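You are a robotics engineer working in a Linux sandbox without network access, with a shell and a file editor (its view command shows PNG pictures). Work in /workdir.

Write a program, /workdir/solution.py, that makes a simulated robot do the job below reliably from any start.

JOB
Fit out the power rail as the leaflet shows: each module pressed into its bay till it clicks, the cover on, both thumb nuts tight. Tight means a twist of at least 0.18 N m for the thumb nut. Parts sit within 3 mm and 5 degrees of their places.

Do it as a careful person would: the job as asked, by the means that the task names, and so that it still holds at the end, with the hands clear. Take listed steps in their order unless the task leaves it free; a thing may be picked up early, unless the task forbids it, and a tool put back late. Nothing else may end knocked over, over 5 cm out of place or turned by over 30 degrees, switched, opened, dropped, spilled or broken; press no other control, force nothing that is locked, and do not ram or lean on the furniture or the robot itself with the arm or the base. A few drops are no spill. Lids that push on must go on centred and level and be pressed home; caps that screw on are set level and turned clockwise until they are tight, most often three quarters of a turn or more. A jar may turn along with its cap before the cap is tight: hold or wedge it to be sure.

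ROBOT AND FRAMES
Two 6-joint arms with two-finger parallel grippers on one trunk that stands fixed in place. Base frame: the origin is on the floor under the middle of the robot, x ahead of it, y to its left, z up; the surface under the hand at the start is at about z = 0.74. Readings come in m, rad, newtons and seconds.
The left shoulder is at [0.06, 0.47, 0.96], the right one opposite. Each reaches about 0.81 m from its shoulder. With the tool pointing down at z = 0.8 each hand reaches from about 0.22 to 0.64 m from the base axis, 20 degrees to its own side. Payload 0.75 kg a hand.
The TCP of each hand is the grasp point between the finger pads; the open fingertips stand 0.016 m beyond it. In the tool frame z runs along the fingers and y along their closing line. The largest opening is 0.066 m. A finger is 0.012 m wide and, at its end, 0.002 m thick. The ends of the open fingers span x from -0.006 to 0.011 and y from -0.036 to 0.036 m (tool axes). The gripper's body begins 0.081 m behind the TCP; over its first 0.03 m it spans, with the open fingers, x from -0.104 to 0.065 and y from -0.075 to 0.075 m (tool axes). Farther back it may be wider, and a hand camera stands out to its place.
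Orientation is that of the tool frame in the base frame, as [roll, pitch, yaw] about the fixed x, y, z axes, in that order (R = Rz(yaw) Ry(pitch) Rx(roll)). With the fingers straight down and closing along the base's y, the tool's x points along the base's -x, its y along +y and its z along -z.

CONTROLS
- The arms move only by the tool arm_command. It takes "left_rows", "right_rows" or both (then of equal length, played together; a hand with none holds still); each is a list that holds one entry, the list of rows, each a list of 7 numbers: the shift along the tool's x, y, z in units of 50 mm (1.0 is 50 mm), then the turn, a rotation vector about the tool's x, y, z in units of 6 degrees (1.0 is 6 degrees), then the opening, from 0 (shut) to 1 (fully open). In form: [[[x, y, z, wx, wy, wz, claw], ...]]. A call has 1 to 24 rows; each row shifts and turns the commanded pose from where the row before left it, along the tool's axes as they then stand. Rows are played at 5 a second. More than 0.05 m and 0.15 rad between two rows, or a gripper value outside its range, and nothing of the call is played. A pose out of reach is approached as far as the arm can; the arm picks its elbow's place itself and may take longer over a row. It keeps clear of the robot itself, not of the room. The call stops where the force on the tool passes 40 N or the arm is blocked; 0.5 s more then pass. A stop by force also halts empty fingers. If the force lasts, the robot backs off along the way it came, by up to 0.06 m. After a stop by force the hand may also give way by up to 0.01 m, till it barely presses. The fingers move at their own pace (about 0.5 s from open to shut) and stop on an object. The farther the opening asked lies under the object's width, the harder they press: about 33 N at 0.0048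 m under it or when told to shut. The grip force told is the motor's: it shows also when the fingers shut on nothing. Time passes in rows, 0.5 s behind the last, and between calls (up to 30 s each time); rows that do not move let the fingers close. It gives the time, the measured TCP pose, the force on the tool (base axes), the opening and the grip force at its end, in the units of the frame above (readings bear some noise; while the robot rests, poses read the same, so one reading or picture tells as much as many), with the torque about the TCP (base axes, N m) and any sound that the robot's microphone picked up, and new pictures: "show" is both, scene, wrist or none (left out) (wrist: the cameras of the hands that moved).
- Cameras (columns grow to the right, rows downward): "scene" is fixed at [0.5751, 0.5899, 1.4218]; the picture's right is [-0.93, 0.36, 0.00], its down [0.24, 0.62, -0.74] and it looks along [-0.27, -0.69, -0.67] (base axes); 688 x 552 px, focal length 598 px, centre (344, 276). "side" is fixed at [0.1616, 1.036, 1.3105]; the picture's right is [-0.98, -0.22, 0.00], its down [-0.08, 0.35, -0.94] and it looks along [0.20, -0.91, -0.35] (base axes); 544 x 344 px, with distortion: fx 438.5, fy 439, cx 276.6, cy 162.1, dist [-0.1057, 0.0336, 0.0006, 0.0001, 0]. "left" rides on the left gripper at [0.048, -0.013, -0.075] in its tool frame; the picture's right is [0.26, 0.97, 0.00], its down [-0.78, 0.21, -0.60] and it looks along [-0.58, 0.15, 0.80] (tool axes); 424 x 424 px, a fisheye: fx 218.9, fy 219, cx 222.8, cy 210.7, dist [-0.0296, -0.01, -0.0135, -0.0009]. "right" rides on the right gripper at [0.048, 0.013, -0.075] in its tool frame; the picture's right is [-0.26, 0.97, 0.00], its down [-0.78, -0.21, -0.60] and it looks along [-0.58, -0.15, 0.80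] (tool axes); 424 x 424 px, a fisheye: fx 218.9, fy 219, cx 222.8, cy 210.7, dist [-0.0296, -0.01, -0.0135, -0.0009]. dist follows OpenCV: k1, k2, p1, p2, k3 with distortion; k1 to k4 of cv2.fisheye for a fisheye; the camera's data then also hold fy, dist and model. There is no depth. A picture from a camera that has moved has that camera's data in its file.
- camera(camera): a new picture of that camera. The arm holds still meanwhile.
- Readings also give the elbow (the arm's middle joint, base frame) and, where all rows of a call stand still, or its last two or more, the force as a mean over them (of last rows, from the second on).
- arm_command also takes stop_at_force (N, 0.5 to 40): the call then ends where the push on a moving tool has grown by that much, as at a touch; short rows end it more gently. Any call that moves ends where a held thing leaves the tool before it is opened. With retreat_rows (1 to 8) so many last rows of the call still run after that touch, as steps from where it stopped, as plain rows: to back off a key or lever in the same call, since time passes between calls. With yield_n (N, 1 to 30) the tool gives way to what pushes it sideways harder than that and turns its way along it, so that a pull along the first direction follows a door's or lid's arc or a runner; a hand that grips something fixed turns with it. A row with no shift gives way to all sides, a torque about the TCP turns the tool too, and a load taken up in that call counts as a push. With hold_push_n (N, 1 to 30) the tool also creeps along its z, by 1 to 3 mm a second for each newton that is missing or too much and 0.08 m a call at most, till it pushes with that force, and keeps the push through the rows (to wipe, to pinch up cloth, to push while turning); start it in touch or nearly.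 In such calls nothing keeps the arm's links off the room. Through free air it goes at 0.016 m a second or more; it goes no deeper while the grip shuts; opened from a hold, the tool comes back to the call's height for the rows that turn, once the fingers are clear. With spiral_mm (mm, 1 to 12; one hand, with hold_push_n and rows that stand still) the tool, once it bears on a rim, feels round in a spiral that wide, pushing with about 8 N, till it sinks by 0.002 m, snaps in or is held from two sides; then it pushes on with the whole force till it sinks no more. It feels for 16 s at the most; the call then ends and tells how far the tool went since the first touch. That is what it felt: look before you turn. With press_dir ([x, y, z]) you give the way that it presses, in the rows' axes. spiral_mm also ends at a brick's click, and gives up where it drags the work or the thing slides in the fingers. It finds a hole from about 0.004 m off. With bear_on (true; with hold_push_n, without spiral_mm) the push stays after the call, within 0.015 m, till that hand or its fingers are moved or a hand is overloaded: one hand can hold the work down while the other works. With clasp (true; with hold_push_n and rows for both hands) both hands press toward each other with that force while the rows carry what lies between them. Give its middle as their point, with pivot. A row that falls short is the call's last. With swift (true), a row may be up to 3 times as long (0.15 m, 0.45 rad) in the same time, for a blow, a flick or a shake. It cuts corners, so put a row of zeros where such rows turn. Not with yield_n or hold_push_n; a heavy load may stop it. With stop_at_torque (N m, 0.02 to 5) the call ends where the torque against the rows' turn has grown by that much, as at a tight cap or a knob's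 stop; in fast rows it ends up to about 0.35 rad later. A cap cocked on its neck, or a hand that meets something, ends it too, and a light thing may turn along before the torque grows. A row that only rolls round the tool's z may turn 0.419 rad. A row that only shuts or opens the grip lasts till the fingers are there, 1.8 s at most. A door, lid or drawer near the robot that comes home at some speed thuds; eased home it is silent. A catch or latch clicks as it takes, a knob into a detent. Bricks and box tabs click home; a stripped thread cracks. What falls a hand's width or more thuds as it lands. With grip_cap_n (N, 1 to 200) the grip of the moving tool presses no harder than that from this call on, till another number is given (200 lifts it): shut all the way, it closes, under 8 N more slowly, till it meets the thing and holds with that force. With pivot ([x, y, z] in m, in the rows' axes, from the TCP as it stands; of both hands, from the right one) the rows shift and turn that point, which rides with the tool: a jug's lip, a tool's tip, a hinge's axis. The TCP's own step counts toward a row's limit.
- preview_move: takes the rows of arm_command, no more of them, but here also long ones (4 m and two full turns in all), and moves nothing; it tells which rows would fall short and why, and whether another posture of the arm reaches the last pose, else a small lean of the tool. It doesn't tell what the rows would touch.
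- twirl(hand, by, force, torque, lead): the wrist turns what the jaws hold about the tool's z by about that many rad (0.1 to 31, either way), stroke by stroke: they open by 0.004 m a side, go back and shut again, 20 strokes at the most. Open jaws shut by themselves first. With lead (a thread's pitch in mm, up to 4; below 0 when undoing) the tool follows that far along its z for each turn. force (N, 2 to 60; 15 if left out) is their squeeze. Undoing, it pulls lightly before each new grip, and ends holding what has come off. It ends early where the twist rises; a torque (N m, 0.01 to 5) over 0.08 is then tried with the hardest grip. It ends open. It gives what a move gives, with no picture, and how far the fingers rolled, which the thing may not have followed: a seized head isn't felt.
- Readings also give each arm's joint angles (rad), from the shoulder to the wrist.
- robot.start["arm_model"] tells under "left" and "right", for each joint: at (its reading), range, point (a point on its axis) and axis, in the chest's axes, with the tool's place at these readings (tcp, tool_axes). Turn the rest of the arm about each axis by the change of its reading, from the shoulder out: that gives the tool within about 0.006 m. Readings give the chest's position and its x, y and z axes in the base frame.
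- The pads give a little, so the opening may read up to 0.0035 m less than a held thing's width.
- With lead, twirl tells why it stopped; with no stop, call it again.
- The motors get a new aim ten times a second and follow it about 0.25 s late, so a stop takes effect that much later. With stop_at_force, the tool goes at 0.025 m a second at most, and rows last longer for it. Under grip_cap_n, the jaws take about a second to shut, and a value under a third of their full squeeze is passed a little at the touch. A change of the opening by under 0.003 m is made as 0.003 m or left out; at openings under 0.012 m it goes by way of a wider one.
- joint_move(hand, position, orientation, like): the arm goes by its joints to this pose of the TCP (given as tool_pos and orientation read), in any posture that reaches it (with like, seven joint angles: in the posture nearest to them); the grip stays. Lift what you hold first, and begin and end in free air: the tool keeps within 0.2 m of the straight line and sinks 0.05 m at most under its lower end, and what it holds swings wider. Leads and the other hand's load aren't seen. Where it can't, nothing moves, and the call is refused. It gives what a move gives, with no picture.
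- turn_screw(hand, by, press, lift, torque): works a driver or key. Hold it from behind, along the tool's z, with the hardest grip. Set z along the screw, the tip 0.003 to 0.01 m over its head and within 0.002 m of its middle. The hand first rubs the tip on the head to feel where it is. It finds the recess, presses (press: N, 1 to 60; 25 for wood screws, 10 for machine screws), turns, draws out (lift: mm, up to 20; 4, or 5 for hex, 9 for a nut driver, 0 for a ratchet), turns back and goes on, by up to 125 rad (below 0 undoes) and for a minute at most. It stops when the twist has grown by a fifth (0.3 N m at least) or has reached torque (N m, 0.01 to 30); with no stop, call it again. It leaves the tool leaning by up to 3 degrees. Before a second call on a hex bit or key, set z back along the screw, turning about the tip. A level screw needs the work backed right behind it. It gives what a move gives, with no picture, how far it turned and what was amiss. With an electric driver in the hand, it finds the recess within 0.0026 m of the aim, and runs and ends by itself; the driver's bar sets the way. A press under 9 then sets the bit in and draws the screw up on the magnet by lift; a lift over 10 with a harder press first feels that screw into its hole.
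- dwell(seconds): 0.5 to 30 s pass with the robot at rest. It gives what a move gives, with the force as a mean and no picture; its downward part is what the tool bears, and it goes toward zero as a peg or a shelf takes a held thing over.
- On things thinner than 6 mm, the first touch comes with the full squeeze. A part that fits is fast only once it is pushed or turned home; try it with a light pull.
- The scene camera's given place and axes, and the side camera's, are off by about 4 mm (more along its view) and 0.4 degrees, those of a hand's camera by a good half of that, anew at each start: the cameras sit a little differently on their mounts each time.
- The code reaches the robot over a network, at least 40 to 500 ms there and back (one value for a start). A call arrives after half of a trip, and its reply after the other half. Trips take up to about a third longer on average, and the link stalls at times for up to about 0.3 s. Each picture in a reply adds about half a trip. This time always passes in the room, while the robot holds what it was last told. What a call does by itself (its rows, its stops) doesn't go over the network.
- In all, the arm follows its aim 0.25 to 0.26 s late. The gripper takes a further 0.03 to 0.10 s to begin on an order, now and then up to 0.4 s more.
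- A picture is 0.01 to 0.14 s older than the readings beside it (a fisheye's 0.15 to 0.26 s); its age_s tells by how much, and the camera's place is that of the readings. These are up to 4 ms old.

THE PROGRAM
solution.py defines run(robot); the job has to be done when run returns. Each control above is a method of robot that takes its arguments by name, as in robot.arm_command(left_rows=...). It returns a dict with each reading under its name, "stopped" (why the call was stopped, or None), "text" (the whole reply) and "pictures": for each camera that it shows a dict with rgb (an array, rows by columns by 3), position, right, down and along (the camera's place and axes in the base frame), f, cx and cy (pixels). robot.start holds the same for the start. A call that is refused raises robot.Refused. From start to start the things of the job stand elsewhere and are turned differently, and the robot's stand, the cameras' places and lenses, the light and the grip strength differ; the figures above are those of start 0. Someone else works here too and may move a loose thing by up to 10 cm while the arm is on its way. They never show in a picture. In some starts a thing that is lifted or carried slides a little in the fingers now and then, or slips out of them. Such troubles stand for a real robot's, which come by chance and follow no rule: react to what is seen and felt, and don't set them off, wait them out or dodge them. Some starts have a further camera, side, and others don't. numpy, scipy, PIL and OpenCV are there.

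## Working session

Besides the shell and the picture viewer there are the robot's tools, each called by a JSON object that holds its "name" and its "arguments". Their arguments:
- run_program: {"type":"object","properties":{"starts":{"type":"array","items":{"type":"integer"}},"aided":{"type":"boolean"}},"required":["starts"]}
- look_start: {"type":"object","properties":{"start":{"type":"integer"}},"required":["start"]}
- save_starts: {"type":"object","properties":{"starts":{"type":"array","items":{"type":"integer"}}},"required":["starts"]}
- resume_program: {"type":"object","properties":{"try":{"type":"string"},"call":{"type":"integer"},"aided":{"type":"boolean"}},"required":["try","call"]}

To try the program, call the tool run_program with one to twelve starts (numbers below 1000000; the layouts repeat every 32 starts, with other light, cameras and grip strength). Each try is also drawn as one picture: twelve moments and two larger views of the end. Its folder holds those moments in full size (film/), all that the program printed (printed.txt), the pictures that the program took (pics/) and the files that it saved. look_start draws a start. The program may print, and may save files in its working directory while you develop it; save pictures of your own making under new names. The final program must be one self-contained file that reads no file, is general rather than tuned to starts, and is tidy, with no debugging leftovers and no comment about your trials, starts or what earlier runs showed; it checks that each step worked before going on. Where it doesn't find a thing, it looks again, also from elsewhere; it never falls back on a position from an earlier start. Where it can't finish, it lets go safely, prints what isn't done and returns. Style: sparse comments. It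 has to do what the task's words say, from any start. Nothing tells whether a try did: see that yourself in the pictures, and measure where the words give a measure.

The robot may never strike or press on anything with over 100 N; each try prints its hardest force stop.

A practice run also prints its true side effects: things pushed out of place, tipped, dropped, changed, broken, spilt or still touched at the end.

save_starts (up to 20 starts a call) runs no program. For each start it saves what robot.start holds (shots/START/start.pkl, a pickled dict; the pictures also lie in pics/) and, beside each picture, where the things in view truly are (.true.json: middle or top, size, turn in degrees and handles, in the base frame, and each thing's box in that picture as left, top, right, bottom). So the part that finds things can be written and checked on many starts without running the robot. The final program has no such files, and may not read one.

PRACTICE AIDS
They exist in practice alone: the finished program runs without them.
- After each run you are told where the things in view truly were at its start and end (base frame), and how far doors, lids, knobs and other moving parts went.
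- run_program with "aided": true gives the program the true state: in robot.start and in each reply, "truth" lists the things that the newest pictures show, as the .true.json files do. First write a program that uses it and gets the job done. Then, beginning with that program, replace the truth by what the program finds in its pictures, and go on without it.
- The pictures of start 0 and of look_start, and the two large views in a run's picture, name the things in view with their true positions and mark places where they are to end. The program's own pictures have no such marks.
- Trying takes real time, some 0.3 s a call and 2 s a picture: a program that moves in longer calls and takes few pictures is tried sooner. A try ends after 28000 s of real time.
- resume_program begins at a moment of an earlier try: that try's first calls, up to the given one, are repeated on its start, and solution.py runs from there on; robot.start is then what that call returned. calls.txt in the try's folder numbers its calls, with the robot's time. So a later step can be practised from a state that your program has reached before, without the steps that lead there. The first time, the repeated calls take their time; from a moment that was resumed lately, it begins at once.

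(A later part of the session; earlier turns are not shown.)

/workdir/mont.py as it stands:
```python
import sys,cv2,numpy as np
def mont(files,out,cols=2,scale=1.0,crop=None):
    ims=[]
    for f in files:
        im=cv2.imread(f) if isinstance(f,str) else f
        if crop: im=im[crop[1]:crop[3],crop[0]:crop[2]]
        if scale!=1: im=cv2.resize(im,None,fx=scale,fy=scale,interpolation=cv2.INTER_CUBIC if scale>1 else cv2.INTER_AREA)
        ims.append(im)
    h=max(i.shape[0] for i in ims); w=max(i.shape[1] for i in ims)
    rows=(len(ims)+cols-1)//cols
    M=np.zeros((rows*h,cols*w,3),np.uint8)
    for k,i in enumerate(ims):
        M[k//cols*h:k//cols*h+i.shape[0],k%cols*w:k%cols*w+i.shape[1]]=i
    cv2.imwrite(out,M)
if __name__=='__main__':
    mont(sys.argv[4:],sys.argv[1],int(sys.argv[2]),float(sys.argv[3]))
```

View /workdir/v/a.png

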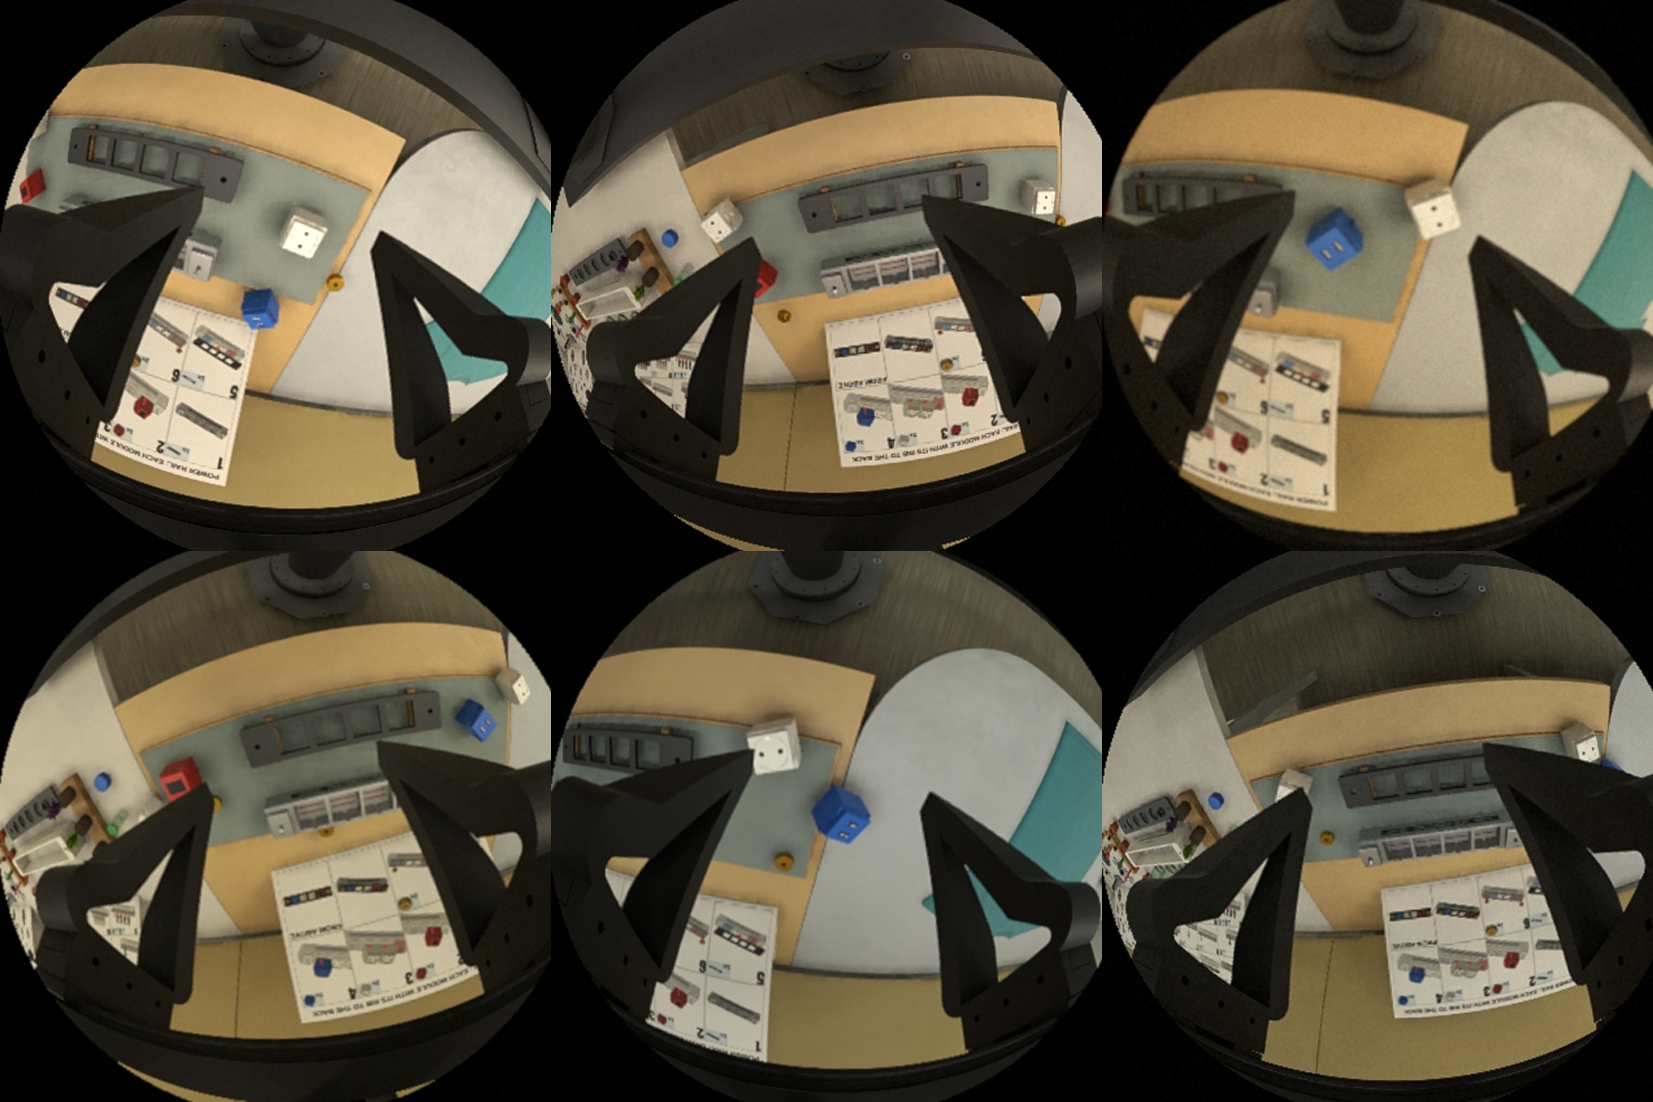

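```bash
cd /workdir; mkdir -p src exp; cat > src/00_head.py <<'E'
import itertools
import math

import cv2
import numpy as np
from scipy.spatial.transform import Rotation

X, Y, Z = np.eye(3)
MM = 0.001
DEG = math.pi / 180


# ---------------------------------------------------------------- poses

def unit(v):
    return v / np.linalg.norm(v, axis=-1, keepdims=True)


def rot(vector):
    return cv2.Rodrigues(np.asarray(vector, float))[0]


def rotvec(matrix):
    return Rotation.from_matrix(matrix[:3, :3]).as_rotvec()


def pose(position=(0, 0, 0), axes=None):
    T = np.eye(4)
    T[:3, 3] = position
    if axes is not None:
        T[:3, :3] = axes
    return T


def inv(T):
    return pose(-T[:3, :3].T @ T[:3, 3], T[:3, :3].T)


def apply(T, points):
    return np.asarray(points, float) @ T[:3, :3].T + T[:3, 3]


def shifted(T, by):
    return pose(T[:3, 3] + by, T[:3, :3])


def turned(T, vector, about):
    R = rot(vector)
    return pose(about + R @ (T[:3, 3] - about), R @ T[:3, :3])


def apart(A, B):
    return np.linalg.norm(A[:3, 3] - B[:3, 3]), np.linalg.norm(rotvec(inv(A) @ B))


def between(A, B, s):
    return pose(A[:3, 3] + s * (B[:3, 3] - A[:3, 3]), A[:3, :3] @ rot(s * rotvec(inv(A) @ B)))


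def wrap(angle):
    return (angle + math.pi) % (2 * math.pi) - math.pi


def tool_axes(heading, lean):
    """Fingers point down and lean towards the heading; the camera is on the rear side."""
    return rot(Z * heading) @ rot(Y * (math.pi - lean))
E
cat > exp/e1.py <<'E'
import pickle
LOG=[]
def read(r,h): return pose(r[h+'_tool_pos'],Rotation.from_euler('xyz',r[h+'_orientation']).as_matrix())
class H:
    def __init__(s,robot,h):
        s.robot,s.h=robot,h; s.cmd=read(robot.start,h); s.claw=1.0; s.r=robot.start
    def rows(s,T,step=0.04,astep=0.13):
        d,a=apart(s.cmd,T); n=max(1,math.ceil(d/step),math.ceil(a/astep)); out=[]; P=s.cmd
        for i in range(1,n+1):
            Q=between(s.cmd,T,i/n); D=inv(P)@Q; P=Q
            out.append([float(v) for v in [*(D[:3,3]/0.05),*(rotvec(D)/(6*DEG)),s.claw]])
        return out
    def go(s,T,tag='',step=0.04,rest=0,**kw):
        rows=s.rows(T,step)+[[0,0,0,0,0,0,s.claw]]*rest
        for i in range(0,len(rows),24):
            s.r=s.robot.arm_command(**{s.h+'_rows':[rows[i:i+24]]},**kw)
        s.cmd=T; s.note(tag)
    def note(s,tag):
        r=s.r; M=read(r,s.h)
        print(tag,s.h,'t',r['clock'],'err',np.round((M[:3,3]-s.cmd[:3,3])*1000,1),np.round(rotvec(M@inv(s.cmd))/DEG,1),'F',r[s.h+'_contact_force'],'T',r[s.h+'_torque'],'gap',r[s.h+'_finger_gap'],r['stopped'] or '')
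        LOG.append(dict(tag=tag,h=s.h,cmd=s.cmd,r={k:v for k,v in r.items()}))
    def pic(s,tag='',cam=None):
        r=s.robot.camera(camera=cam or s.h)
        LOG.append(dict(tag='pic '+tag,h=s.h,cmd=s.cmd,r=r,last=s.r))
        return r
E
cat > exp/r1.py <<'E'
def run(robot):
    L,R=H(robot,'left'),H(robot,'right')
    print(robot.start.get('truth'))
    R.go(pose([0.33,-0.33,0.98],tool_axes(0,0)),'park'); print(R.r['text'])
    r=R.pic(); print({k:v for k,v in r.items() if k not in('pictures','truth')})
    R.go(R.cmd,'still')
    R.go(R.cmd,'still',rest=4)
    for p,hd,ln in [([0.45,0.12,0.90],0,0),([0.47,0.06,0.87],0,15),([0.50,0.04,0.85],0,30),([0.50,-0.01,0.84],0,45),([0.50,0.04,0.84],0,60),([0.50,0.04,0.86],-45,30),([0.50,0.09,0.85],-90,20),([0.50,0.09,0.85],-90,0),([0.42,0.206,0.85],0,0),([0.42,0.206,0.83],-90,10),([0.42,0.206,0.83],90,10),([0.49,0.288,0.80],0,0),([0.566,0.192,0.84],-55,10)]:
        L.go(pose(p,tool_axes(hd*DEG,ln*DEG)),f'{p} {hd} {ln}',rest=2); L.pic()
    L.pic(cam='scene');L.pic(cam='side')
    L.go(pose([0.45,0.12,0.90],tool_axes(0,10*DEG)),'back',rest=2)
    for ax in (X,Y,Z):
        for d in (1,1,1,1,1,1,-1,-1,-1,-1,-1,-1):
            L.go(shifted(L.cmd,ax*d*2*MM),f'step {ax*d}')
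    L.go(pose([0.33,0.33,0.98],tool_axes(0,0)),'park')
    for p,hd,ln in [([0.45,-0.15,0.90],0,0),([0.50,-0.11,0.85],0,30),([0.50,-0.16,0.85],90,0),([0.471,-0.288,0.84],27,0),([0.471,-0.288,0.84],117,0),([0.591,-0.292,0.80],0,10),([0.385,-0.035,0.83],90,0),([0.385,-0.035,0.83],0,0)]:
        R.go(pose(p,tool_axes(hd*DEG,ln*DEG)),f'{p} {hd} {ln}',rest=2); R.pic()
    R.pic(cam='scene');R.pic(cam='side')
    pickle.dump(LOG,open('log.pkl','wb'))
E
cat src/00_head.py exp/e1.py exp/r1.py > solution.py
```

```text
(no output)
```

{"name": "run_program", "arguments": {"starts": [1], "aided": true}}

```text
start 1: the program ran to its end; ended at 109 s after 89 calls; force stops 0; side effects: none; picture: runs/004_start1/film.png
truly, at the start (base frame, m): rail cover middle [0.385, -0.035, 0.766], turned -90.0 degrees; red switch module middle [0.471, -0.288, 0.773], turned -153.0 degrees; white mains module middle [0.418, 0.206, 0.773], turned -3.0 degrees; white mains module middle [0.352, -0.301, 0.773], turned 16.0 degrees; blue charging module middle [0.566, 0.192, 0.769], turned 125.0 degrees; thumb nut middle [0.49, 0.288, 0.748], turned -165.0 degrees; thumb nut middle [0.591, -0.292, 0.748], turned 111.0 degrees; power rail board middle [0.443, -0.035, 0.751], turned -90.0 degrees; power rail middle [0.503, -0.035, 0.781], turned -90.0 degrees
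truly, at the end (base frame, m): rail cover middle [0.379, -0.012, 0.766], turned -90.0 degrees; red switch module middle [0.461, -0.264, 0.773], turned -153.0 degrees; white mains module middle [0.413, 0.231, 0.773], turned -4.0 degrees; white mains module middle [0.342, -0.275, 0.773], turned 15.0 degrees; blue charging module middle [0.564, 0.211, 0.769], turned 109.0 degrees; thumb nut middle [0.488, 0.313, 0.748], turned -165.0 degrees; thumb nut middle [0.591, -0.292, 0.748], turned 111.0 degrees; power rail board middle [0.435, -0.009, 0.751], turned -91.0 degrees; power rail middle [0.472, 0.022, 0.781], turned -102.0 degrees; power rail leaflet middle [0.724, -0.005, 0.873], turned -89.0 degrees; gauge cap middle [0.433, -0.442, 0.766], turned 90.0 degrees; filler cap middle [0.358, -0.442, 0.748], turned 90.0 degrees
0.1] F [-3.0, 3.9, -2.0] T [-0.17, -0.09, 0.01] gap 0.0661 
step [0. 0. 1.] left t 69.3 err [-0.1  1.1 -5. ] [0.3 0.7 0.1] F [-3.0, 4.2, -2.7] T [-0.17, -0.12, -0.04] gap 0.0661 
step [0. 0. 1.] left t 70.2 err [-0.3  1.1 -5.6] [0.4 0.8 0.3] F [-3.2, 2.4, -1.0] T [-0.15, -0.12, 0.0] gap 0.0661 
step [0. 0. 1.] left t 71.0 err [-0.4  0.4 -5.7] [0.4 0.8 0.2] F [-2.7, 3.0, -1.3] T [-0.14, -0.14, 0.0] gap 0.0661 
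step [0. 0. 1.] left t 71.9 err [-0.7  0.7 -6.9] [0.5 0.9 0.3] F [-3.7, 3.0, -2.6] T [-0.1, -0.11, -0.05] gap 0.0661 
step [0. 0. 1.] left t 72.7 err [-0.5  0.7 -8.3] [0.6 1.  0.3] F [-2.6, 2.4, -2.2] T [-0.13, -0.13, -0.02] gap 0.0661 
step [-0. -0. -1.] left t 73.8 err [-0.4  0.6 -6. ] [0.6 0.9 0.3] F [-1.6, 1.3, -1.3] T [-0.02, -0.01, 0.01] gap 0.0661 
step [-0. -0. -1.] left t 74.7 err [-0.1  0.2 -3.8] [0.5 0.8 0.3] F [2.2, -2.1, 1.4] T [0.13, 0.12, 0.05] gap 0.0661 
step [-0. -0. -1.] left t 75.5 err [ 0.2 -0.5 -1.5] [0.3 0.7 0.3] F [1.7, -0.7, 1.6] T [0.11, 0.17, 0.02] gap 0.0661 
step [-0. -0. -1.] left t 76.4 err [ 0.7 -0.7 -0.4] [0.1 0.5 0.2] F [2.8, -3.4, 1.8] T [0.1, 0.13, 0.0] gap 0.0661 
step [-0. -0. -1.] left t 77.2 err [ 1.  -1.1  1.2] [0.  0.4 0.2] F [1.9, -2.5, 1.8] T [0.1, 0.14, 0.0] gap 0.0661 
step [-0. -0. -1.] left t 78.1 err [ 1.1 -1.6  2.2] [-0.1  0.3  0.1] F [2.0, -1.8, 1.8] T [0.11, 0.13, 0.01] gap 0.0661 
park left t 80.2 err [ 2.3 -3.6 -3.1] [0.  0.3 0.1] F [5.2, -3.3, -0.2] T [-0.06, -0.2, 0.02] gap 0.0661 
[0.45, -0.15, 0.9] 0 0 right t 82.5 err [0.2 0.  2.7] [0.5 0.2 0.1] F [-6.4, -5.5, -1.6] T [0.13, -0.11, 0.0] gap 0.0661 
[0.5, -0.11, 0.85] 0 30 right t 84.9 err [1.8 2.1 7.1] [ 0.8 -0.2 -0.3] F [1.1, 1.3, 2.8] T [-0.11, 0.1, -0.08] gap 0.0661 
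[0.5, -0.16, 0.85] 90 0 right t 88.8 err [-1.9  2.1  2.4] [ 0.5  0.2 -0.3] F [-7.5, -5.0, -0.7] T [0.13, -0.11, -0.04] gap 0.0661 
[0.471, -0.288, 0.84] 27 0 right t 91.8 err [ -3.2   2.  -11.2] [0.1 1.8 0.6] F [7.3, 2.6, -2.3] T [-0.09, 0.11, 0.04] gap 0.0661 
[0.471, -0.288, 0.84] 117 0 right t 95.8 err [ -2.9   1.7 -10.7] [ 0.2  1.6 -0.3] F [2.7, 0.8, -2.7] T [0.1, -0.08, -0.04] gap 0.0661 
[0.591, -0.292, 0.8] 0 10 right t 100.3 err [-2.3  4.2  0.5] [0.8 0.3 0.2] F [-9.0, -3.5, 0.7] T [0.08, -0.09, -0.04] gap 0.0661 
[0.385, -0.035, 0.83] 90 0 right t 104.2 err [ 0.6 -0.6  2.9] [ 0.1 -0.2 -0.4] F [-6.6, -8.1, 0.5] T [0.11, -0.09, -0.01] gap 0.0661 
[0.385, -0.035, 0.83] 0 0 right t 108.1 err [1.1 0.6 3. ] [ 0.1 -0.2  0.3] F [-3.6, -4.7, 0.1] T [0.1, -0.11, 0.0] gap 0.0661
```

View /workdir/runs/004_start1/film.png

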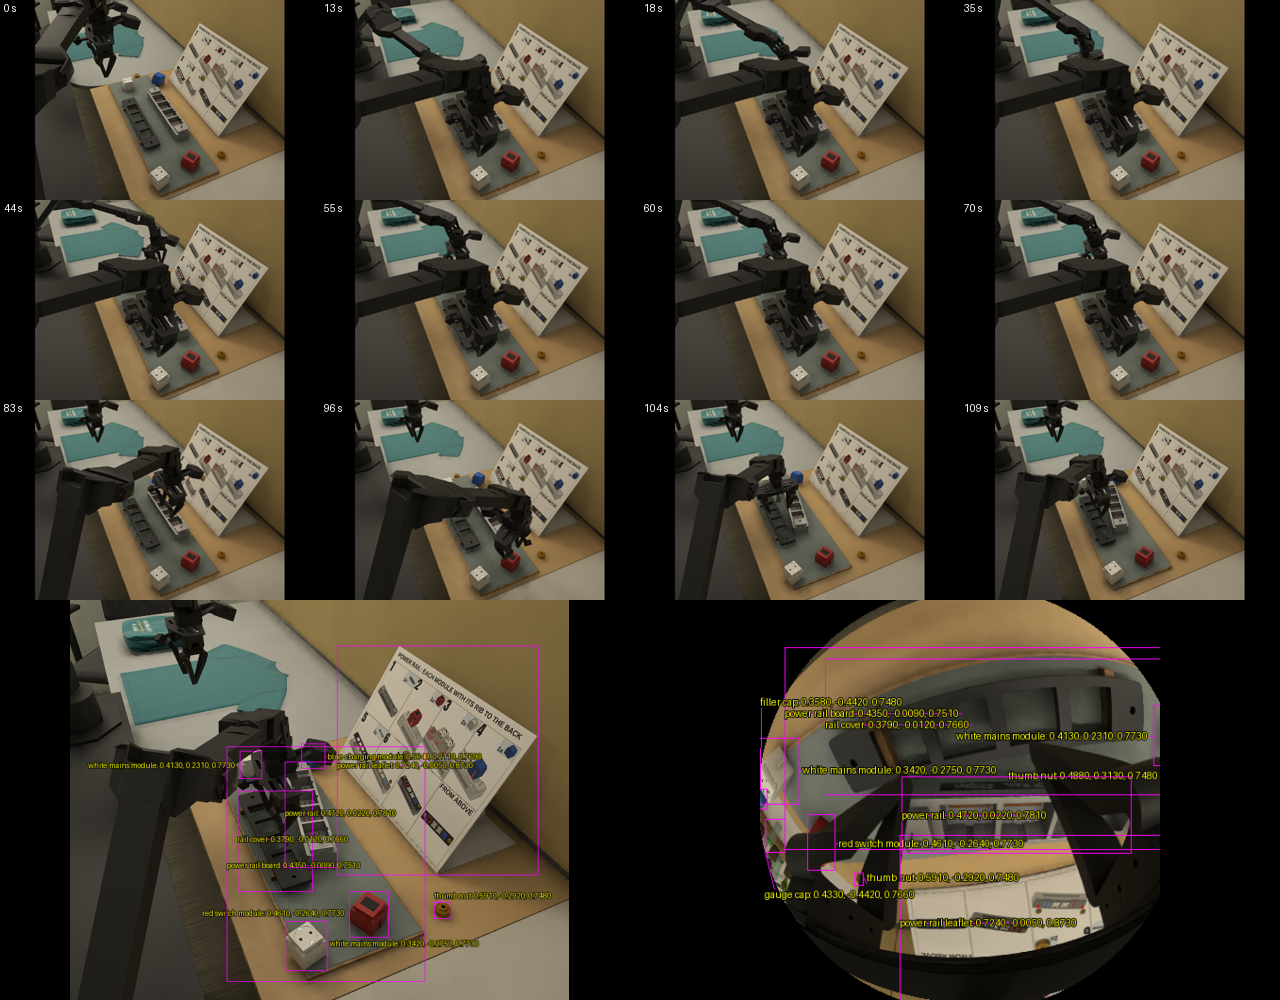

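```bash
cd /workdir; ls runs/004_start1 runs/004_start1/pics | head -30; cut -c1-220 runs/004_start1/printed.txt | sed -n '2,12p;20,65p'; head -5 runs/004_start1/calls.txt | cut -c1-200
```

```text
runs/004_start1:
calls.txt
film
film.png
log.pkl
pics
printed.txt
solution.py

runs/004_start1/pics:
000_left.json
000_left.png
000_right.json
000_right.png
000_scene.json
000_scene.png
000_side.json
000_side.png
002_right.json
002_right.png
007_left.json
007_left.png
009_left.json
009_left.png
011_left.json
011_left.png
014_left.json
014_left.png
016_left.json
016_left.png
park right t 2.0 err [ 0.5  2.2 -2.2] [-0.1  0.8  0.2] F [4.1, 2.6, 1.0] T [-0.06, 0.09, 0.0] gap 0.0661 
clock: 2.0
left_tool_pos: [0.3181, 0.1553, 1.0241]
left_orientation: [3.133, -0.009, 3.14]
left_contact_force: [0.7, 0.4, -0.3]
left_torque: [-0.06, -0.02, 0.04]
left_finger_gap: 0.0661
left_grip_force: 0.0
left_joint angles: [0.883, 0.173, 0.0, 1.47, 0.002, 1.51, 0.881]
left_elbow: [0.1299, 0.3851, 1.245]
right_tool_pos: [0.3305, -0.3278, 0.9778]
right joints allow a turn about the tool's z of: [2.443, -3.491]
chest position: [0.0, -0.0001, 0.9602]
chest axes: [[1.0, 0.0, 0.0], [0.0, 1.0, 0.0], [0.0, 0.0, 1.0]]
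{'stopped': None, 'text': 'taken', 'taken': ''}
still right t 3.1 err [ 0.2  1.  -3. ] [-0.1  0.8  0.2] F [4.3, 2.4, 0.9] T [-0.11, 0.09, 0.0] gap 0.0661 
still right t 4.8 err [ 0.1  0.8 -3.1] [-0.1  0.8  0.2] F [4.4, 1.9, 0.4] T [-0.1, 0.1, 0.03] gap 0.0661 
[0.45, 0.12, 0.9] 0 0 left t 6.8 err [-2.1  0.1  2.7] [0.1 0.1 0.2] F [-6.5, 5.1, -0.5] T [0.09, 0.11, 0.01] gap 0.0661 
[0.47, 0.06, 0.87] 0 15 left t 8.8 err [-0.5  1.9  2.2] [ 0.1  0.3 -0.2] F [-5.6, 6.0, -0.5] T [0.13, 0.15, 0.04] gap 0.0661 
[0.5, 0.04, 0.85] 0 30 left t 10.6 err [0.7 0.6 4. ] [0.1 0.3 0.3] F [-2.5, 2.9, 1.2] T [0.12, 0.14, 0.08] gap 0.0661 
[0.5, -0.01, 0.84] 0 45 left t 12.5 err [1.3 0.4 2.6] [-0.1  0.3  0.3] F [-2.3, 4.1, 2.6] T [-0.01, 0.07, 0.06] gap 0.0661 
[0.5, 0.04, 0.84] 0 60 left t 14.5 err [ -4.2  -2.5 -17.1] [ 1.1  1.  -0.3] F [2.4, -9.5, -4.4] T [0.05, -0.01, 0.18] gap 0.0655 
[0.5, 0.04, 0.86] -45 30 left t 17.4 err [-2.7  0.4 -8.5] [0.4 0.5 0.2] F [-3.5, 3.0, -0.4] T [-0.12, -0.14, -0.02] gap 0.0661 
[0.5, 0.09, 0.85] -90 20 left t 20.2 err [-0.7 -1.5  2.3] [-0.3  0.1  0.3] F [-7.6, 4.9, -0.2] T [-0.05, -0.18, 0.0] gap 0.0661 
[0.5, 0.09, 0.85] -90 0 left t 22.0 err [ 1.  -0.4  2.3] [-0.4 -0.1  0. ] F [-9.4, 8.1, 0.1] T [-0.18, -0.1, 0.02] gap 0.0661 
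[0.42, 0.206, 0.85] 0 0 left t 25.9 err [ -1.9  -1.6 -10.3] [ 0.6  1.3 -0.4] F [5.6, -4.8, -0.8] T [0.13, 0.14, -0.02] gap 0.0661 
[0.42, 0.206, 0.83] -90 10 left t 29.8 err [-1.3 -2.3 -3.4] [ 0.1  0.5 -0.1] F [2.3, -2.1, -0.7] T [0.05, 0.09, -0.03] gap 0.0661 
[0.42, 0.206, 0.83] 90 10 left t 36.8 err [-0.2 -1.4  3.1] [-0.4 -0.3  0. ] F [-2.7, 2.8, 0.7] T [-0.08, 0.01, 0.01] gap 0.0661 
[0.49, 0.288, 0.8] 0 0 left t 40.7 err [-1.3 -2.8  2.1] [-0.5  0.1 -0. ] F [-3.3, 3.0, 1.2] T [-0.01, 0.04, -0.01] gap 0.0661 
[0.566, 0.192, 0.84] -55 10 left t 43.6 err [-0.7 -1.3  2.7] [-0.3  0.2  0.4] F [-7.2, 3.0, 0.1] T [-0.01, -0.11, -0.01] gap 0.0661 
back left t 47.1 err [  0.    1.  -14.6] [1.  1.5 0.2] F [1.3, -1.7, -2.4] T [-0.19, -0.11, 0.0] gap 0.0661 
step [1. 0. 0.] left t 48.0 err [ -1.4   0.5 -13.5] [0.9 1.4 0.2] F [-1.6, 1.0, -2.9] T [-0.14, -0.1, -0.06] gap 0.0661 
step [1. 0. 0.] left t 48.8 err [ -2.5  -0.5 -11.1] [0.8 1.2 0.2] F [-2.7, 1.3, -3.0] T [-0.13, -0.14, -0.05] gap 0.0661 
step [1. 0. 0.] left t 49.7 err [-2.6 -0.6 -9. ] [0.6 1.  0.2] F [-2.5, 2.0, -3.1] T [-0.11, -0.09, 0.0] gap 0.0661 
step [1. 0. 0.] left t 50.5 err [-2.1 -1.1 -6.1] [0.4 0.8 0.2] F [-3.5, 2.6, -2.2] T [-0.13, -0.15, 0.0] gap 0.0661 
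step [1. 0. 0.] left t 51.4 err [-1.4 -0.8 -2.5] [0.2 0.6 0.1] F [-4.4, 2.9, -2.3] T [-0.09, -0.14, 0.01] gap 0.0661 
step [1. 0. 0.] left t 52.2 err [-1.5 -1.2 -0.1] [0.  0.3 0.2] F [-5.2, 5.3, -0.9] T [-0.13, -0.14, -0.01] gap 0.0661 
step [-1. -0. -0.] left t 53.1 err [ 0.6 -1.2  0. ] [0.  0.3 0.2] F [0.3, -2.2, 1.3] T [0.05, 0.04, -0.01] gap 0.0661 
step [-1. -0. -0.] left t 53.9 err [ 2.3 -1.  -0.6] [0.1 0.4 0.1] F [3.3, -2.5, 2.1] T [0.06, 0.06, 0.0] gap 0.0661 
step [-1. -0. -0.] left t 54.8 err [ 1.3 -0.4 -4. ] [0.4 0.8 0.2] F [3.8, -3.7, 1.4] T [0.14, 0.12, 0.0] gap 0.0661 
step [-1. -0. -0.] left t 55.7 err [ 1.2  0.  -6.5] [0.6 1.  0.2] F [5.6, -4.3, -0.1] T [0.14, 0.16, 0.06] gap 0.0661 
step [-1. -0. -0.] left t 56.5 err [ 1.   0.1 -9.2] [0.8 1.2 0.2] F [4.8, -5.3, -0.5] T [0.14, 0.15, 0.02] gap 0.0661 
step [-1. -0. -0.] left t 57.4 err [  1.3  -0.1 -10.6] [0.8 1.3 0.2] F [6.0, -5.4, 0.5] T [0.13, 0.12, 0.02] gap 0.0661 
step [0. 1. 0.] left t 58.2 err [ -0.4  -0.4 -13.9] [1.1 1.5 0.2] F [6.6, -6.2, -1.5] T [0.13, 0.16, 0.05] gap 0.0661 
step [0. 1. 0.] left t 59.1 err [ -1.7  -1.3 -13.3] [1.1 1.5 0.2] F [5.8, -5.7, -0.7] T [0.1, 0.14, 0.04] gap 0.0661 
step [0. 1. 0.] left t 60.0 err [ -1.5  -1.5 -13.3] [1.1 1.6 0.3] F [5.7, -5.4, -0.2] T [0.13, 0.17, 0.05] gap 0.0661 
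step [0. 1. 0.] left t 60.8 err [ -1.3  -1.3 -14. ] [1.1 1.6 0.3] F [5.4, -5.8, -0.1] T [0.14, 0.15, 0.05] gap 0.0661 
step [0. 1. 0.] left t 61.7 err [ -1.2  -1.  -13.7] [1.1 1.5 0.3] F [5.8, -6.2, -0.5] T [0.13, 0.11, 0.02] gap 0.0661 
step [0. 1. 0.] left t 62.5 err [ -1.3  -1.7 -13. ] [1.1 1.5 0.3] F [5.6, -5.6, 0.2] T [0.09, 0.11, 0.08] gap 0.0661 
step [-0. -1. -0.] left t 63.4 err [ -1.3   1.2 -13.8] [1.1 1.5 0.3] F [2.9, -3.8, -1.4] T [0.03, 0.01, 0.01] gap 0.0661 
step [-0. -1. -0.] left t 64.2 err [ -1.2   2.1 -12.9] [1.  1.4 0.2] F [-1.4, 2.0, -2.7] T [-0.17, -0.14, -0.01] gap 0.0661 
step [-0. -1. -0.] left t 65.0 err [ -1.1   1.5 -10.2] [0.7 1.2 0.1] F [-1.3, 1.9, -2.3] T [-0.14, -0.09, -0.01] gap 0.0661 
step [-0. -1. -0.] left t 65.9 err [-1.   1.7 -8.3] [0.6 1.  0.1] F [-2.4, 3.6, -2.2] T [-0.16, -0.1, -0.02] gap 0.0661 
step [-0. -1. -0.] left t 66.7 err [-0.1  1.3 -4.8] [0.3 0.8 0.1] F [-3.3, 4.1, -1.3] T [-0.16, -0.07, -0.06] gap 0.0661 
step [-0. -1. -0.] left t 67.6 err [ 0.3  0.5 -1.4] [0.  0.5 0.1] F [-3.6, 4.2, -1.4] T [-0.15, -0.05, 0.0] gap 0.0661 
step [0. 0. 1.] left t 68.5 err [ 0.   0.6 -3.1] [0.1 0.6 0.1] F [-3.0, 3.9, -2.0] T [-0.17, -0.09, 0.01] gap 0.0661 
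step [0. 0. 1.] left t 69.3 err [-0.1  1.1 -5. ] [0.3 0.7 0.1] F [-3.0, 4.2, -2.7] T [-0.17, -0.12, -0.04] gap 0.0661 
1 2.0 s arm_command
2 2.2 s camera
3 3.1 s arm_command
4 4.8 s arm_command
5 6.8 s arm_command
```

```bash
cd /workdir
cat > src/10_kin.py <<'E'


# ---------------------------------------------------------------- arm geometry

class Chain:
    """Closed-form kinematics. Angles: swing, shoulder, elbow, forearm roll, wrist pitch, tool roll."""

    JOINTS = [0, 1, 3, 4, 5, 6]

    def __init__(self, start, side):
        model = start["arm_model"][side]
        points = np.array(model["point"])[self.JOINTS]
        axes = np.array(model["axis"])[self.JOINTS]
        tcp = np.array(model["tcp"])
        at = np.array(model["at"])[self.JOINTS]
        self.shoulder = points[1] + start["chest position"]
        upper, fore, hand = points[2] - points[1], points[4] - points[2], tcp - points[4]
        self.upper, self.fore, self.hand = (np.linalg.norm(v) for v in (upper, fore, hand))
        self.crank = math.acos(upper[2] / self.upper) - at[1]
        self.sign = np.sign([axes[0, 2], 1, 1, axes[3] @ fore, 1, axes[5] @ hand])
        self.limits = np.sort(np.array(model["range"])[self.JOINTS] * self.sign[:, None])

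    def joints(self, q):
        return [float(v) for v in np.insert(q * self.sign, 2, 0.0)]

    def links(self, q):
        R = rot(Z * q[0])
        elbow = self.shoulder + R @ rot(Y * (q[1] + self.crank))[:, 2] * self.upper
        R = R @ rot(Y * (q[1] + q[2]))
        wrist = elbow + R[:, 2] * self.fore
        R = R @ rot(Z * q[3]) @ rot(Y * q[4]) @ rot(Z * q[5])
        return elbow, wrist, pose(wrist + R[:, 2] * self.hand, R)

    def forward(self, q):
        return self.links(q)[2]

    def stretch(self, T):
        return np.linalg.norm(T[:3, 3] - T[:3, 2] * self.hand - self.shoulder)

    def inverse(self, T):
        w = T[:3, 3] - T[:3, 2] * self.hand - self.shoulder
        d = min(np.linalg.norm(w), self.upper + self.fore - 1e-6)
        bend = math.acos(max(-1, (d * d - self.upper ** 2 - self.fore ** 2) / (2 * self.upper * self.fore)))
        lift = math.atan2(self.fore * math.sin(bend), self.upper + self.fore * math.cos(bend))
        q0 = math.atan2(w[1], w[0])
        q1 = math.atan2(math.hypot(w[0], w[1]), w[2]) - lift - self.crank
        q2 = bend + self.crank
        M = (rot(Z * q0) @ rot(Y * (q1 + q2))).T @ T[:3, :3]
        return np.array([q0, q1, q2, math.atan2(M[1, 2], M[0, 2]), math.acos(min(1, M[2, 2])),
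                         math.atan2(M[2, 1], -M[2, 0])])
E
cat > an1.py <<'E'
import pickle
exec(open('src/00_head.py').read()+open('src/10_kin.py').read()+open('exp/e1.py').read())
np.set_printoptions(precision=1,suppress=True,linewidth=200)
LOG=pickle.load(open('runs/004_start1/log.pkl','rb')); st=pickle.load(open('shots/1/start.pkl','rb'))
C={h:Chain(st,h) for h in('left','right')}
print(vars(C['left']),C['right'].sign)
qp={}
for e in LOG:
    if e['tag'].startswith('pic'): continue
    h=e['h'];c=C[h];M=read(e['r'],h)
    q=c.inverse(M); qc=c.inverse(e['cmd']); qr=np.array(e['r'][h+'_joint angles'])[c.JOINTS]*c.sign
    print(e['tag'][:28].ljust(28),h[0],'ik-read',np.abs(q-qr).max().round(4),'q-qc',(q-qc)*1000,'dq',np.round((q-qp.get(h,q))*1000))
    qp[h]=q
E
python3 an1.py | cut -c1-170 | awk 'NR<48 || NR>57'; python3 mont.py v/a.png 3 1.35 runs/004_start1/pics/0{07,09,11,14,16,18}_left.png; ls runs/004_start1/pics/*.png | xargs -n1 basename | tr '\n' ' '
```

```text
{'shoulder': array([0.1, 0.5, 1. ]), 'upper': np.float64(0.30581711855290244), 'fore': np.float64(0.30003333148168726), 'hand': np.float64(0.19971364500203784), 'crank': 
       [-1.8,  1.2],
       [ 0. ,  3.1],
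       [-3.1,  3.1],
       [-1.8,  2.2],
       [-3.1,  3.1]])} [1. 1. 1. 1. 1. 1.]
park                         r ik-read 0.0012 q-qc [ 2.4 15.3 -8.6  5.2  6.5 -2.7] dq [0. 0. 0. 0. 0. 0.]
still                        r ik-read 0.0021 q-qc [-0.7 13.5 -3.8  5.2  3.5 -5.8] dq [-3. -2.  5. -0. -3. -3.]
still                        r ik-read 0.0024 q-qc [-1.1 13.  -3.   5.2  3.2 -6.2] dq [-0. -0.  1. -0. -0. -0.]
[0.45, 0.12, 0.9] 0 0        l ik-read 0.0023 q-qc [-2.5 -6.7  2.8 -0.2  6.5 -6. ] dq [0. 0. 0. 0. 0. 0.]
[0.47, 0.06, 0.87] 0 15      l ik-read 0.0022 q-qc [ 2.7 -7.   4.6 -4.3  5.2  8.3] dq [-116.  119.  -90.  209. -195. -174.]
[0.5, 0.04, 0.85] 0 30       l ik-read 0.0033 q-qc [  2.1  -1.8 -12.1  -8.2  16.4   8.7] dq [ -50.   69.    2.  278. -187. -206.]
[0.5, -0.01, 0.84] 0 45      l ik-read 0.0019 q-qc [  3.    0.1 -11.9 -12.7   9.1  12.7] dq [-112.  138. -119.  333.  -32. -289.]
[0.5, 0.04, 0.84] 0 60       l ik-read 0.0019 q-qc [ -7.9  35.3 -15.2  -9.7   0.8   7.6] dq [ -12. -100.  426.  558. -110. -561.]
[0.5, 0.04, 0.86] -45 30     l ik-read 0.0016 q-qc [-3.3  9.8  8.7  3.2 -8.  -8.6] dq [  248.  -163.   -63. -1386.  -210.  1981.]
[0.5, 0.09, 0.85] -90 20     l ik-read 0.0015 q-qc [-1.7 -3.6 -0.1 -3.9  0.5 -5.6] dq [ 157.   67. -178. -319.  435. 1066.]
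[0.5, 0.09, 0.85] -90 0      l ik-read 0.0022 q-qc [ 2.1 -2.4 -3.  -4.3 -0.3  2.2] dq [ -92.  200. -425.  323.  407. -218.]
[0.42, 0.206, 0.85] 0 0      l ik-read 0.0031 q-qc [ -3.2  30.  -12.   -5.7   6.8   6.5] dq [   74.  -485.   948.    -1.  -432. -1487.]
[0.42, 0.206, 0.83] -90 10   l ik-read 0.0014 q-qc [-4.6 11.1 -5.8 -3.5  2.4 -1.6] dq [  64.  -31.  119. -193. -190. 1751.]
[0.42, 0.206, 0.83] 90 10    l ik-read 0.002 q-qc [-1.6 -8.7  2.8 -2.6 -3.  -1.5] dq [ -122.    92.  -193.   344.   285. -3458.]
[0.49, 0.288, 0.8] 0 0       l ik-read 0.0018 q-qc [ -2.9  -5.1   1.2 -10.6   2.4   3.7] dq [ 291.   50.   19. -155. -178. 1937.]
[0.566, 0.192, 0.84] -55 10  l ik-read 0.0017 q-qc [-1.1 -2.8 -3.9 -4.5  7.4 -6.9] dq [ -72.  205. -526.  -84.  171.  908.]
back                         l ik-read 0.0028 q-qc [  3.7  34.3 -12.   -7.2   8.4   3.5] dq [ -299.  -212.   237.   220.    37. -1331.]
step [1. 0. 0.]              l ik-read 0.0022 q-qc [ 1.  28.9 -6.2 -6.7  5.6  0.6] dq [ 0. -0. -3. -0.  0.  1.]
step [1. 0. 0.]              l ik-read 0.0025 q-qc [-2.4 23.  -4.  -4.8  5.4 -3.1] dq [-1. -1. -7.  1.  3. -0.]
step [1. 0. 0.]              l ik-read 0.0023 q-qc [-2.7 17.9 -2.1 -4.6  4.6 -4.3] dq [ 2.  0. -7. -0.  3.  2.]
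step [1. 0. 0.]              l ik-read 0.0012 q-qc [-2.7 13.4 -4.  -4.7  5.2 -3.6] dq [  3.   1. -11.  -1.   4.   4.]
step [1. 0. 0.]              l ik-read 0.0012 q-qc [-1.3  7.9 -6.4 -5.1  8.7 -1.1] dq [  4.  -0. -12.  -1.   7.   6.]
step [1. 0. 0.]              l ik-read 0.0025 q-qc [-2.6  2.5 -4.6 -3.2  7.2 -4.7] dq [ 1. -0. -7.  1.  2. -0.]
step [-1. -0. -0.]           l ik-read 0.0023 q-qc [  0.3   7.9 -14.5  -3.8  11.2  -1.1] dq [ 0.  0. -1. -0.  0.  0.]
step [-1. -0. -0.]           l ik-read 0.0013 q-qc [  3.2  13.7 -22.8  -5.4  15.2   4.7] dq [ 0.  1.  1. -1.  0.  2.]
step [-1. -0. -0.]           l ik-read 0.0026 q-qc [  2.9  18.3 -19.8  -5.9  15.4   3.8] dq [-3. -1. 12. -0. -3. -4.]
step [-1. -0. -0.]           l ik-read 0.0012 q-qc [  3.4  23.5 -20.5  -6.   16.6   3.8] dq [-2.  0.  8.  1. -2. -3.]
step [-1. -0. -0.]           l ik-read 0.0023 q-qc [  2.9  29.  -21.   -5.2  16.6   2.5] dq [-3.  0.  8.  1. -3. -5.]
step [-1. -0. -0.]           l ik-read 0.0033 q-qc [  3.9  32.1 -21.7  -7.6  14.7   4.2] dq [-2. -2.  8. -2. -5. -2.]
step [0. 1. 0.]              l ik-read 0.0015 q-qc [  0.6  37.  -18.9  -5.6  14.5   0.3] dq [-1. -0. 11.  2. -4. -1.]
step [0. 1. 0.]              l ik-read 0.0022 q-qc [ -2.5  35.2 -17.8  -5.2  15.5  -2.8] dq [-0. -7. 10.  0. -3. -1.]
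step [0. 1. 0.]              l ik-read 0.0024 q-qc [ -2.1  37.2 -21.3  -6.8  18.5  -2.5] dq [ 3. -3.  5. -2. -1.  3.]
step [0. 1. 0.]              l ik-read 0.0029 q-qc [ -1.6  38.  -20.1  -6.6  16.4  -2.3] dq [ 3. -4. 10. -0. -6.  3.]
step [0. 1. 0.]              l ik-read 0.0018 q-qc [ -1.6  36.2 -17.7  -4.9  14.5  -3.1] dq [ 3. -7. 11.  2. -6.  2.]
step [0. 1. 0.]              l ik-read 0.0021 q-qc [ -2.8  36.8 -21.   -4.8  17.3  -3.9] dq [ 2. -4.  5. -0. -1.  2.]
step [-0. -1. -0.]           l ik-read 0.0015 q-qc [ 1.5 30.9 -8.  -4.9  9.8 -0.5] dq [ 1. -1.  5.  0. -4.  1.]
step [-0. -1. -0.]           l ik-read 0.0014 q-qc [ 3.  26.  -2.5 -5.2  6.1  1.9] dq [-1. -0. -3. -0.  0. -0.]
step [-0. -1. -0.]           l ik-read 0.0029 q-qc [ 2.9 19.8 -1.  -6.9  3.5  3.2] dq [-3. -1. -7. -2.  1. -1.]
step [-0. -1. -0.]           l ik-read 0.0017 q-qc [ 2.9 15.5  0.1 -5.5  3.8  3.7] dq [-3.  1. -7.  1.  4. -2.]
step [-0. -1. -0.]           l ik-read 0.0019 q-qc [ 3.8 10.7 -3.5 -6.5  5.9  3.9] dq [ -2.   0. -12.  -1.   6.  -2.]
step [-0. -1. -0.]           l ik-read 0.0022 q-qc [ 3.2  5.3 -5.4 -6.6  6.1  4.2] dq [ -3.  -0. -10.   0.   4.  -2.]
step [-0. -0. -1.]           l ik-read 0.0017 q-qc [  1.3   7.6 -18.1  -5.2  15.5   2. ] dq [-0.  1.  0.  1. -3. -1.]
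step [-0. -0. -1.]           l ik-read 0.0009 q-qc [  1.2   6.4 -19.4  -6.2  15.5   3.6] dq [-0.  1.  2. -1. -5.  1.]
park                         l ik-read 0.0015 q-qc [-5.4 18.5 -8.9 -2.5 -4.1 -6.2] dq [ 293. -695.  720. -129.   99.  335.]
[0.45, -0.15, 0.9] 0 0       r ik-read 0.0014 q-qc [-3.9 -3.7 -2.8  9.5  4.2 -7.9] dq [ 206.  708. -751.    4.   28.  207.]
[0.5, -0.11, 0.85] 0 30      r ik-read 0.001 q-qc [ -1.4  -7.7 -11.   10.9   5.6  -4.7] dq [ 129.   66.  141. -538. -519.  458.]
[0.5, -0.16, 0.85] 90 0      r ik-read 0.0028 q-qc [ 2.  -5.6  2.1  9.   1.7  4.7] dq [ -197.   114.  -292.   537.   491. -2089.]
[0.471, -0.288, 0.84] 27 0   r ik-read 0.0022 q-qc [  0.8  30.1  -9.   16.1   7.9 -18.8] dq [-198. -239.  525.    7. -255.  879.]
[0.471, -0.288, 0.84] 117 0  r ik-read 0.0016 q-qc [-0.5 26.5 -4.6 17.4  1.5 -4.5] dq [   -1.    -4.     4.     1.    -6. -1557.]
[0.591, -0.292, 0.8] 0 10    r ik-read 0.0009 q-qc [ 3.3 -3.3  4.  17.5 -0.4 -8.3] dq [ -69.  280. -405.  -72.  -61. 2002.]
[0.385, -0.035, 0.83] 90 0   r ik-read 0.0023 q-qc [-0.9 -7.3  3.7 -1.8 -0.2  6.8] dq [  580.     5.  -137.    52.   291. -1007.]
[0.385, -0.035, 0.83] 0 0    r ik-read 0.0012 q-qc [-0.1 -2.3 -6.1 -2.3  4.7 -5. ] dq [   1.    5.  -10.   -1.    5. 1559.]
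000_left.png 000_right.png 000_scene.png 000_side.png 002_right.png 007_left.png 009_left.png 011_left.png 014_left.png 016_left.png 018_left.png 021_left.png 023_left.png 026_left.png 028_left.png 032_left.png 035_left.png 037_left.png 038_scene.png 039_side.png 086_right.png 088_right.png 091_right.png 093_right.png 096_right.png 098_right.png 101_right.png 103_right.png 104_scene.png 105_side.png 
```

View /workdir/v/a.png

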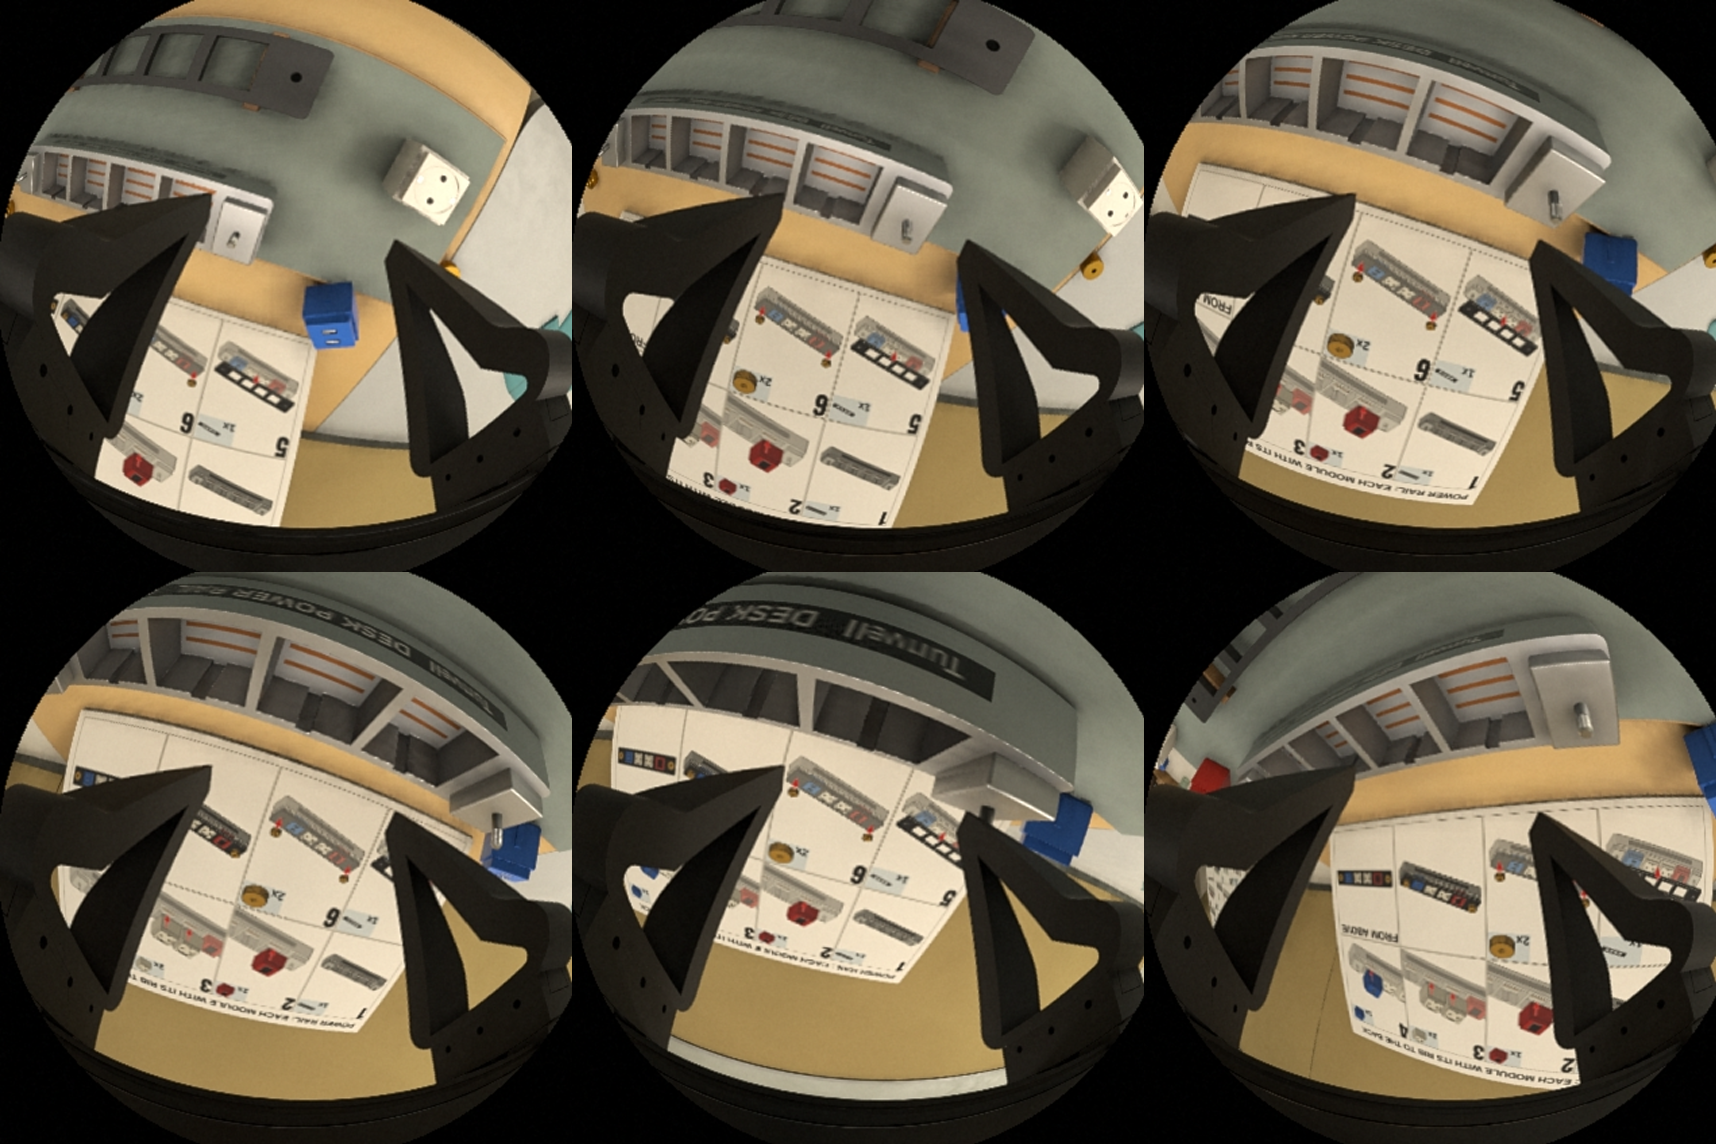

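```bash
cd /workdir; python3 mont.py v/b.png 3 1.35 runs/004_start1/pics/0{23,26,28,32,35,37}_left.png; python3 mont.py v/c.png 3 1.35 runs/004_start1/pics/{086,088,091,093,096,098}_right.png
```

```text
(no output)
```

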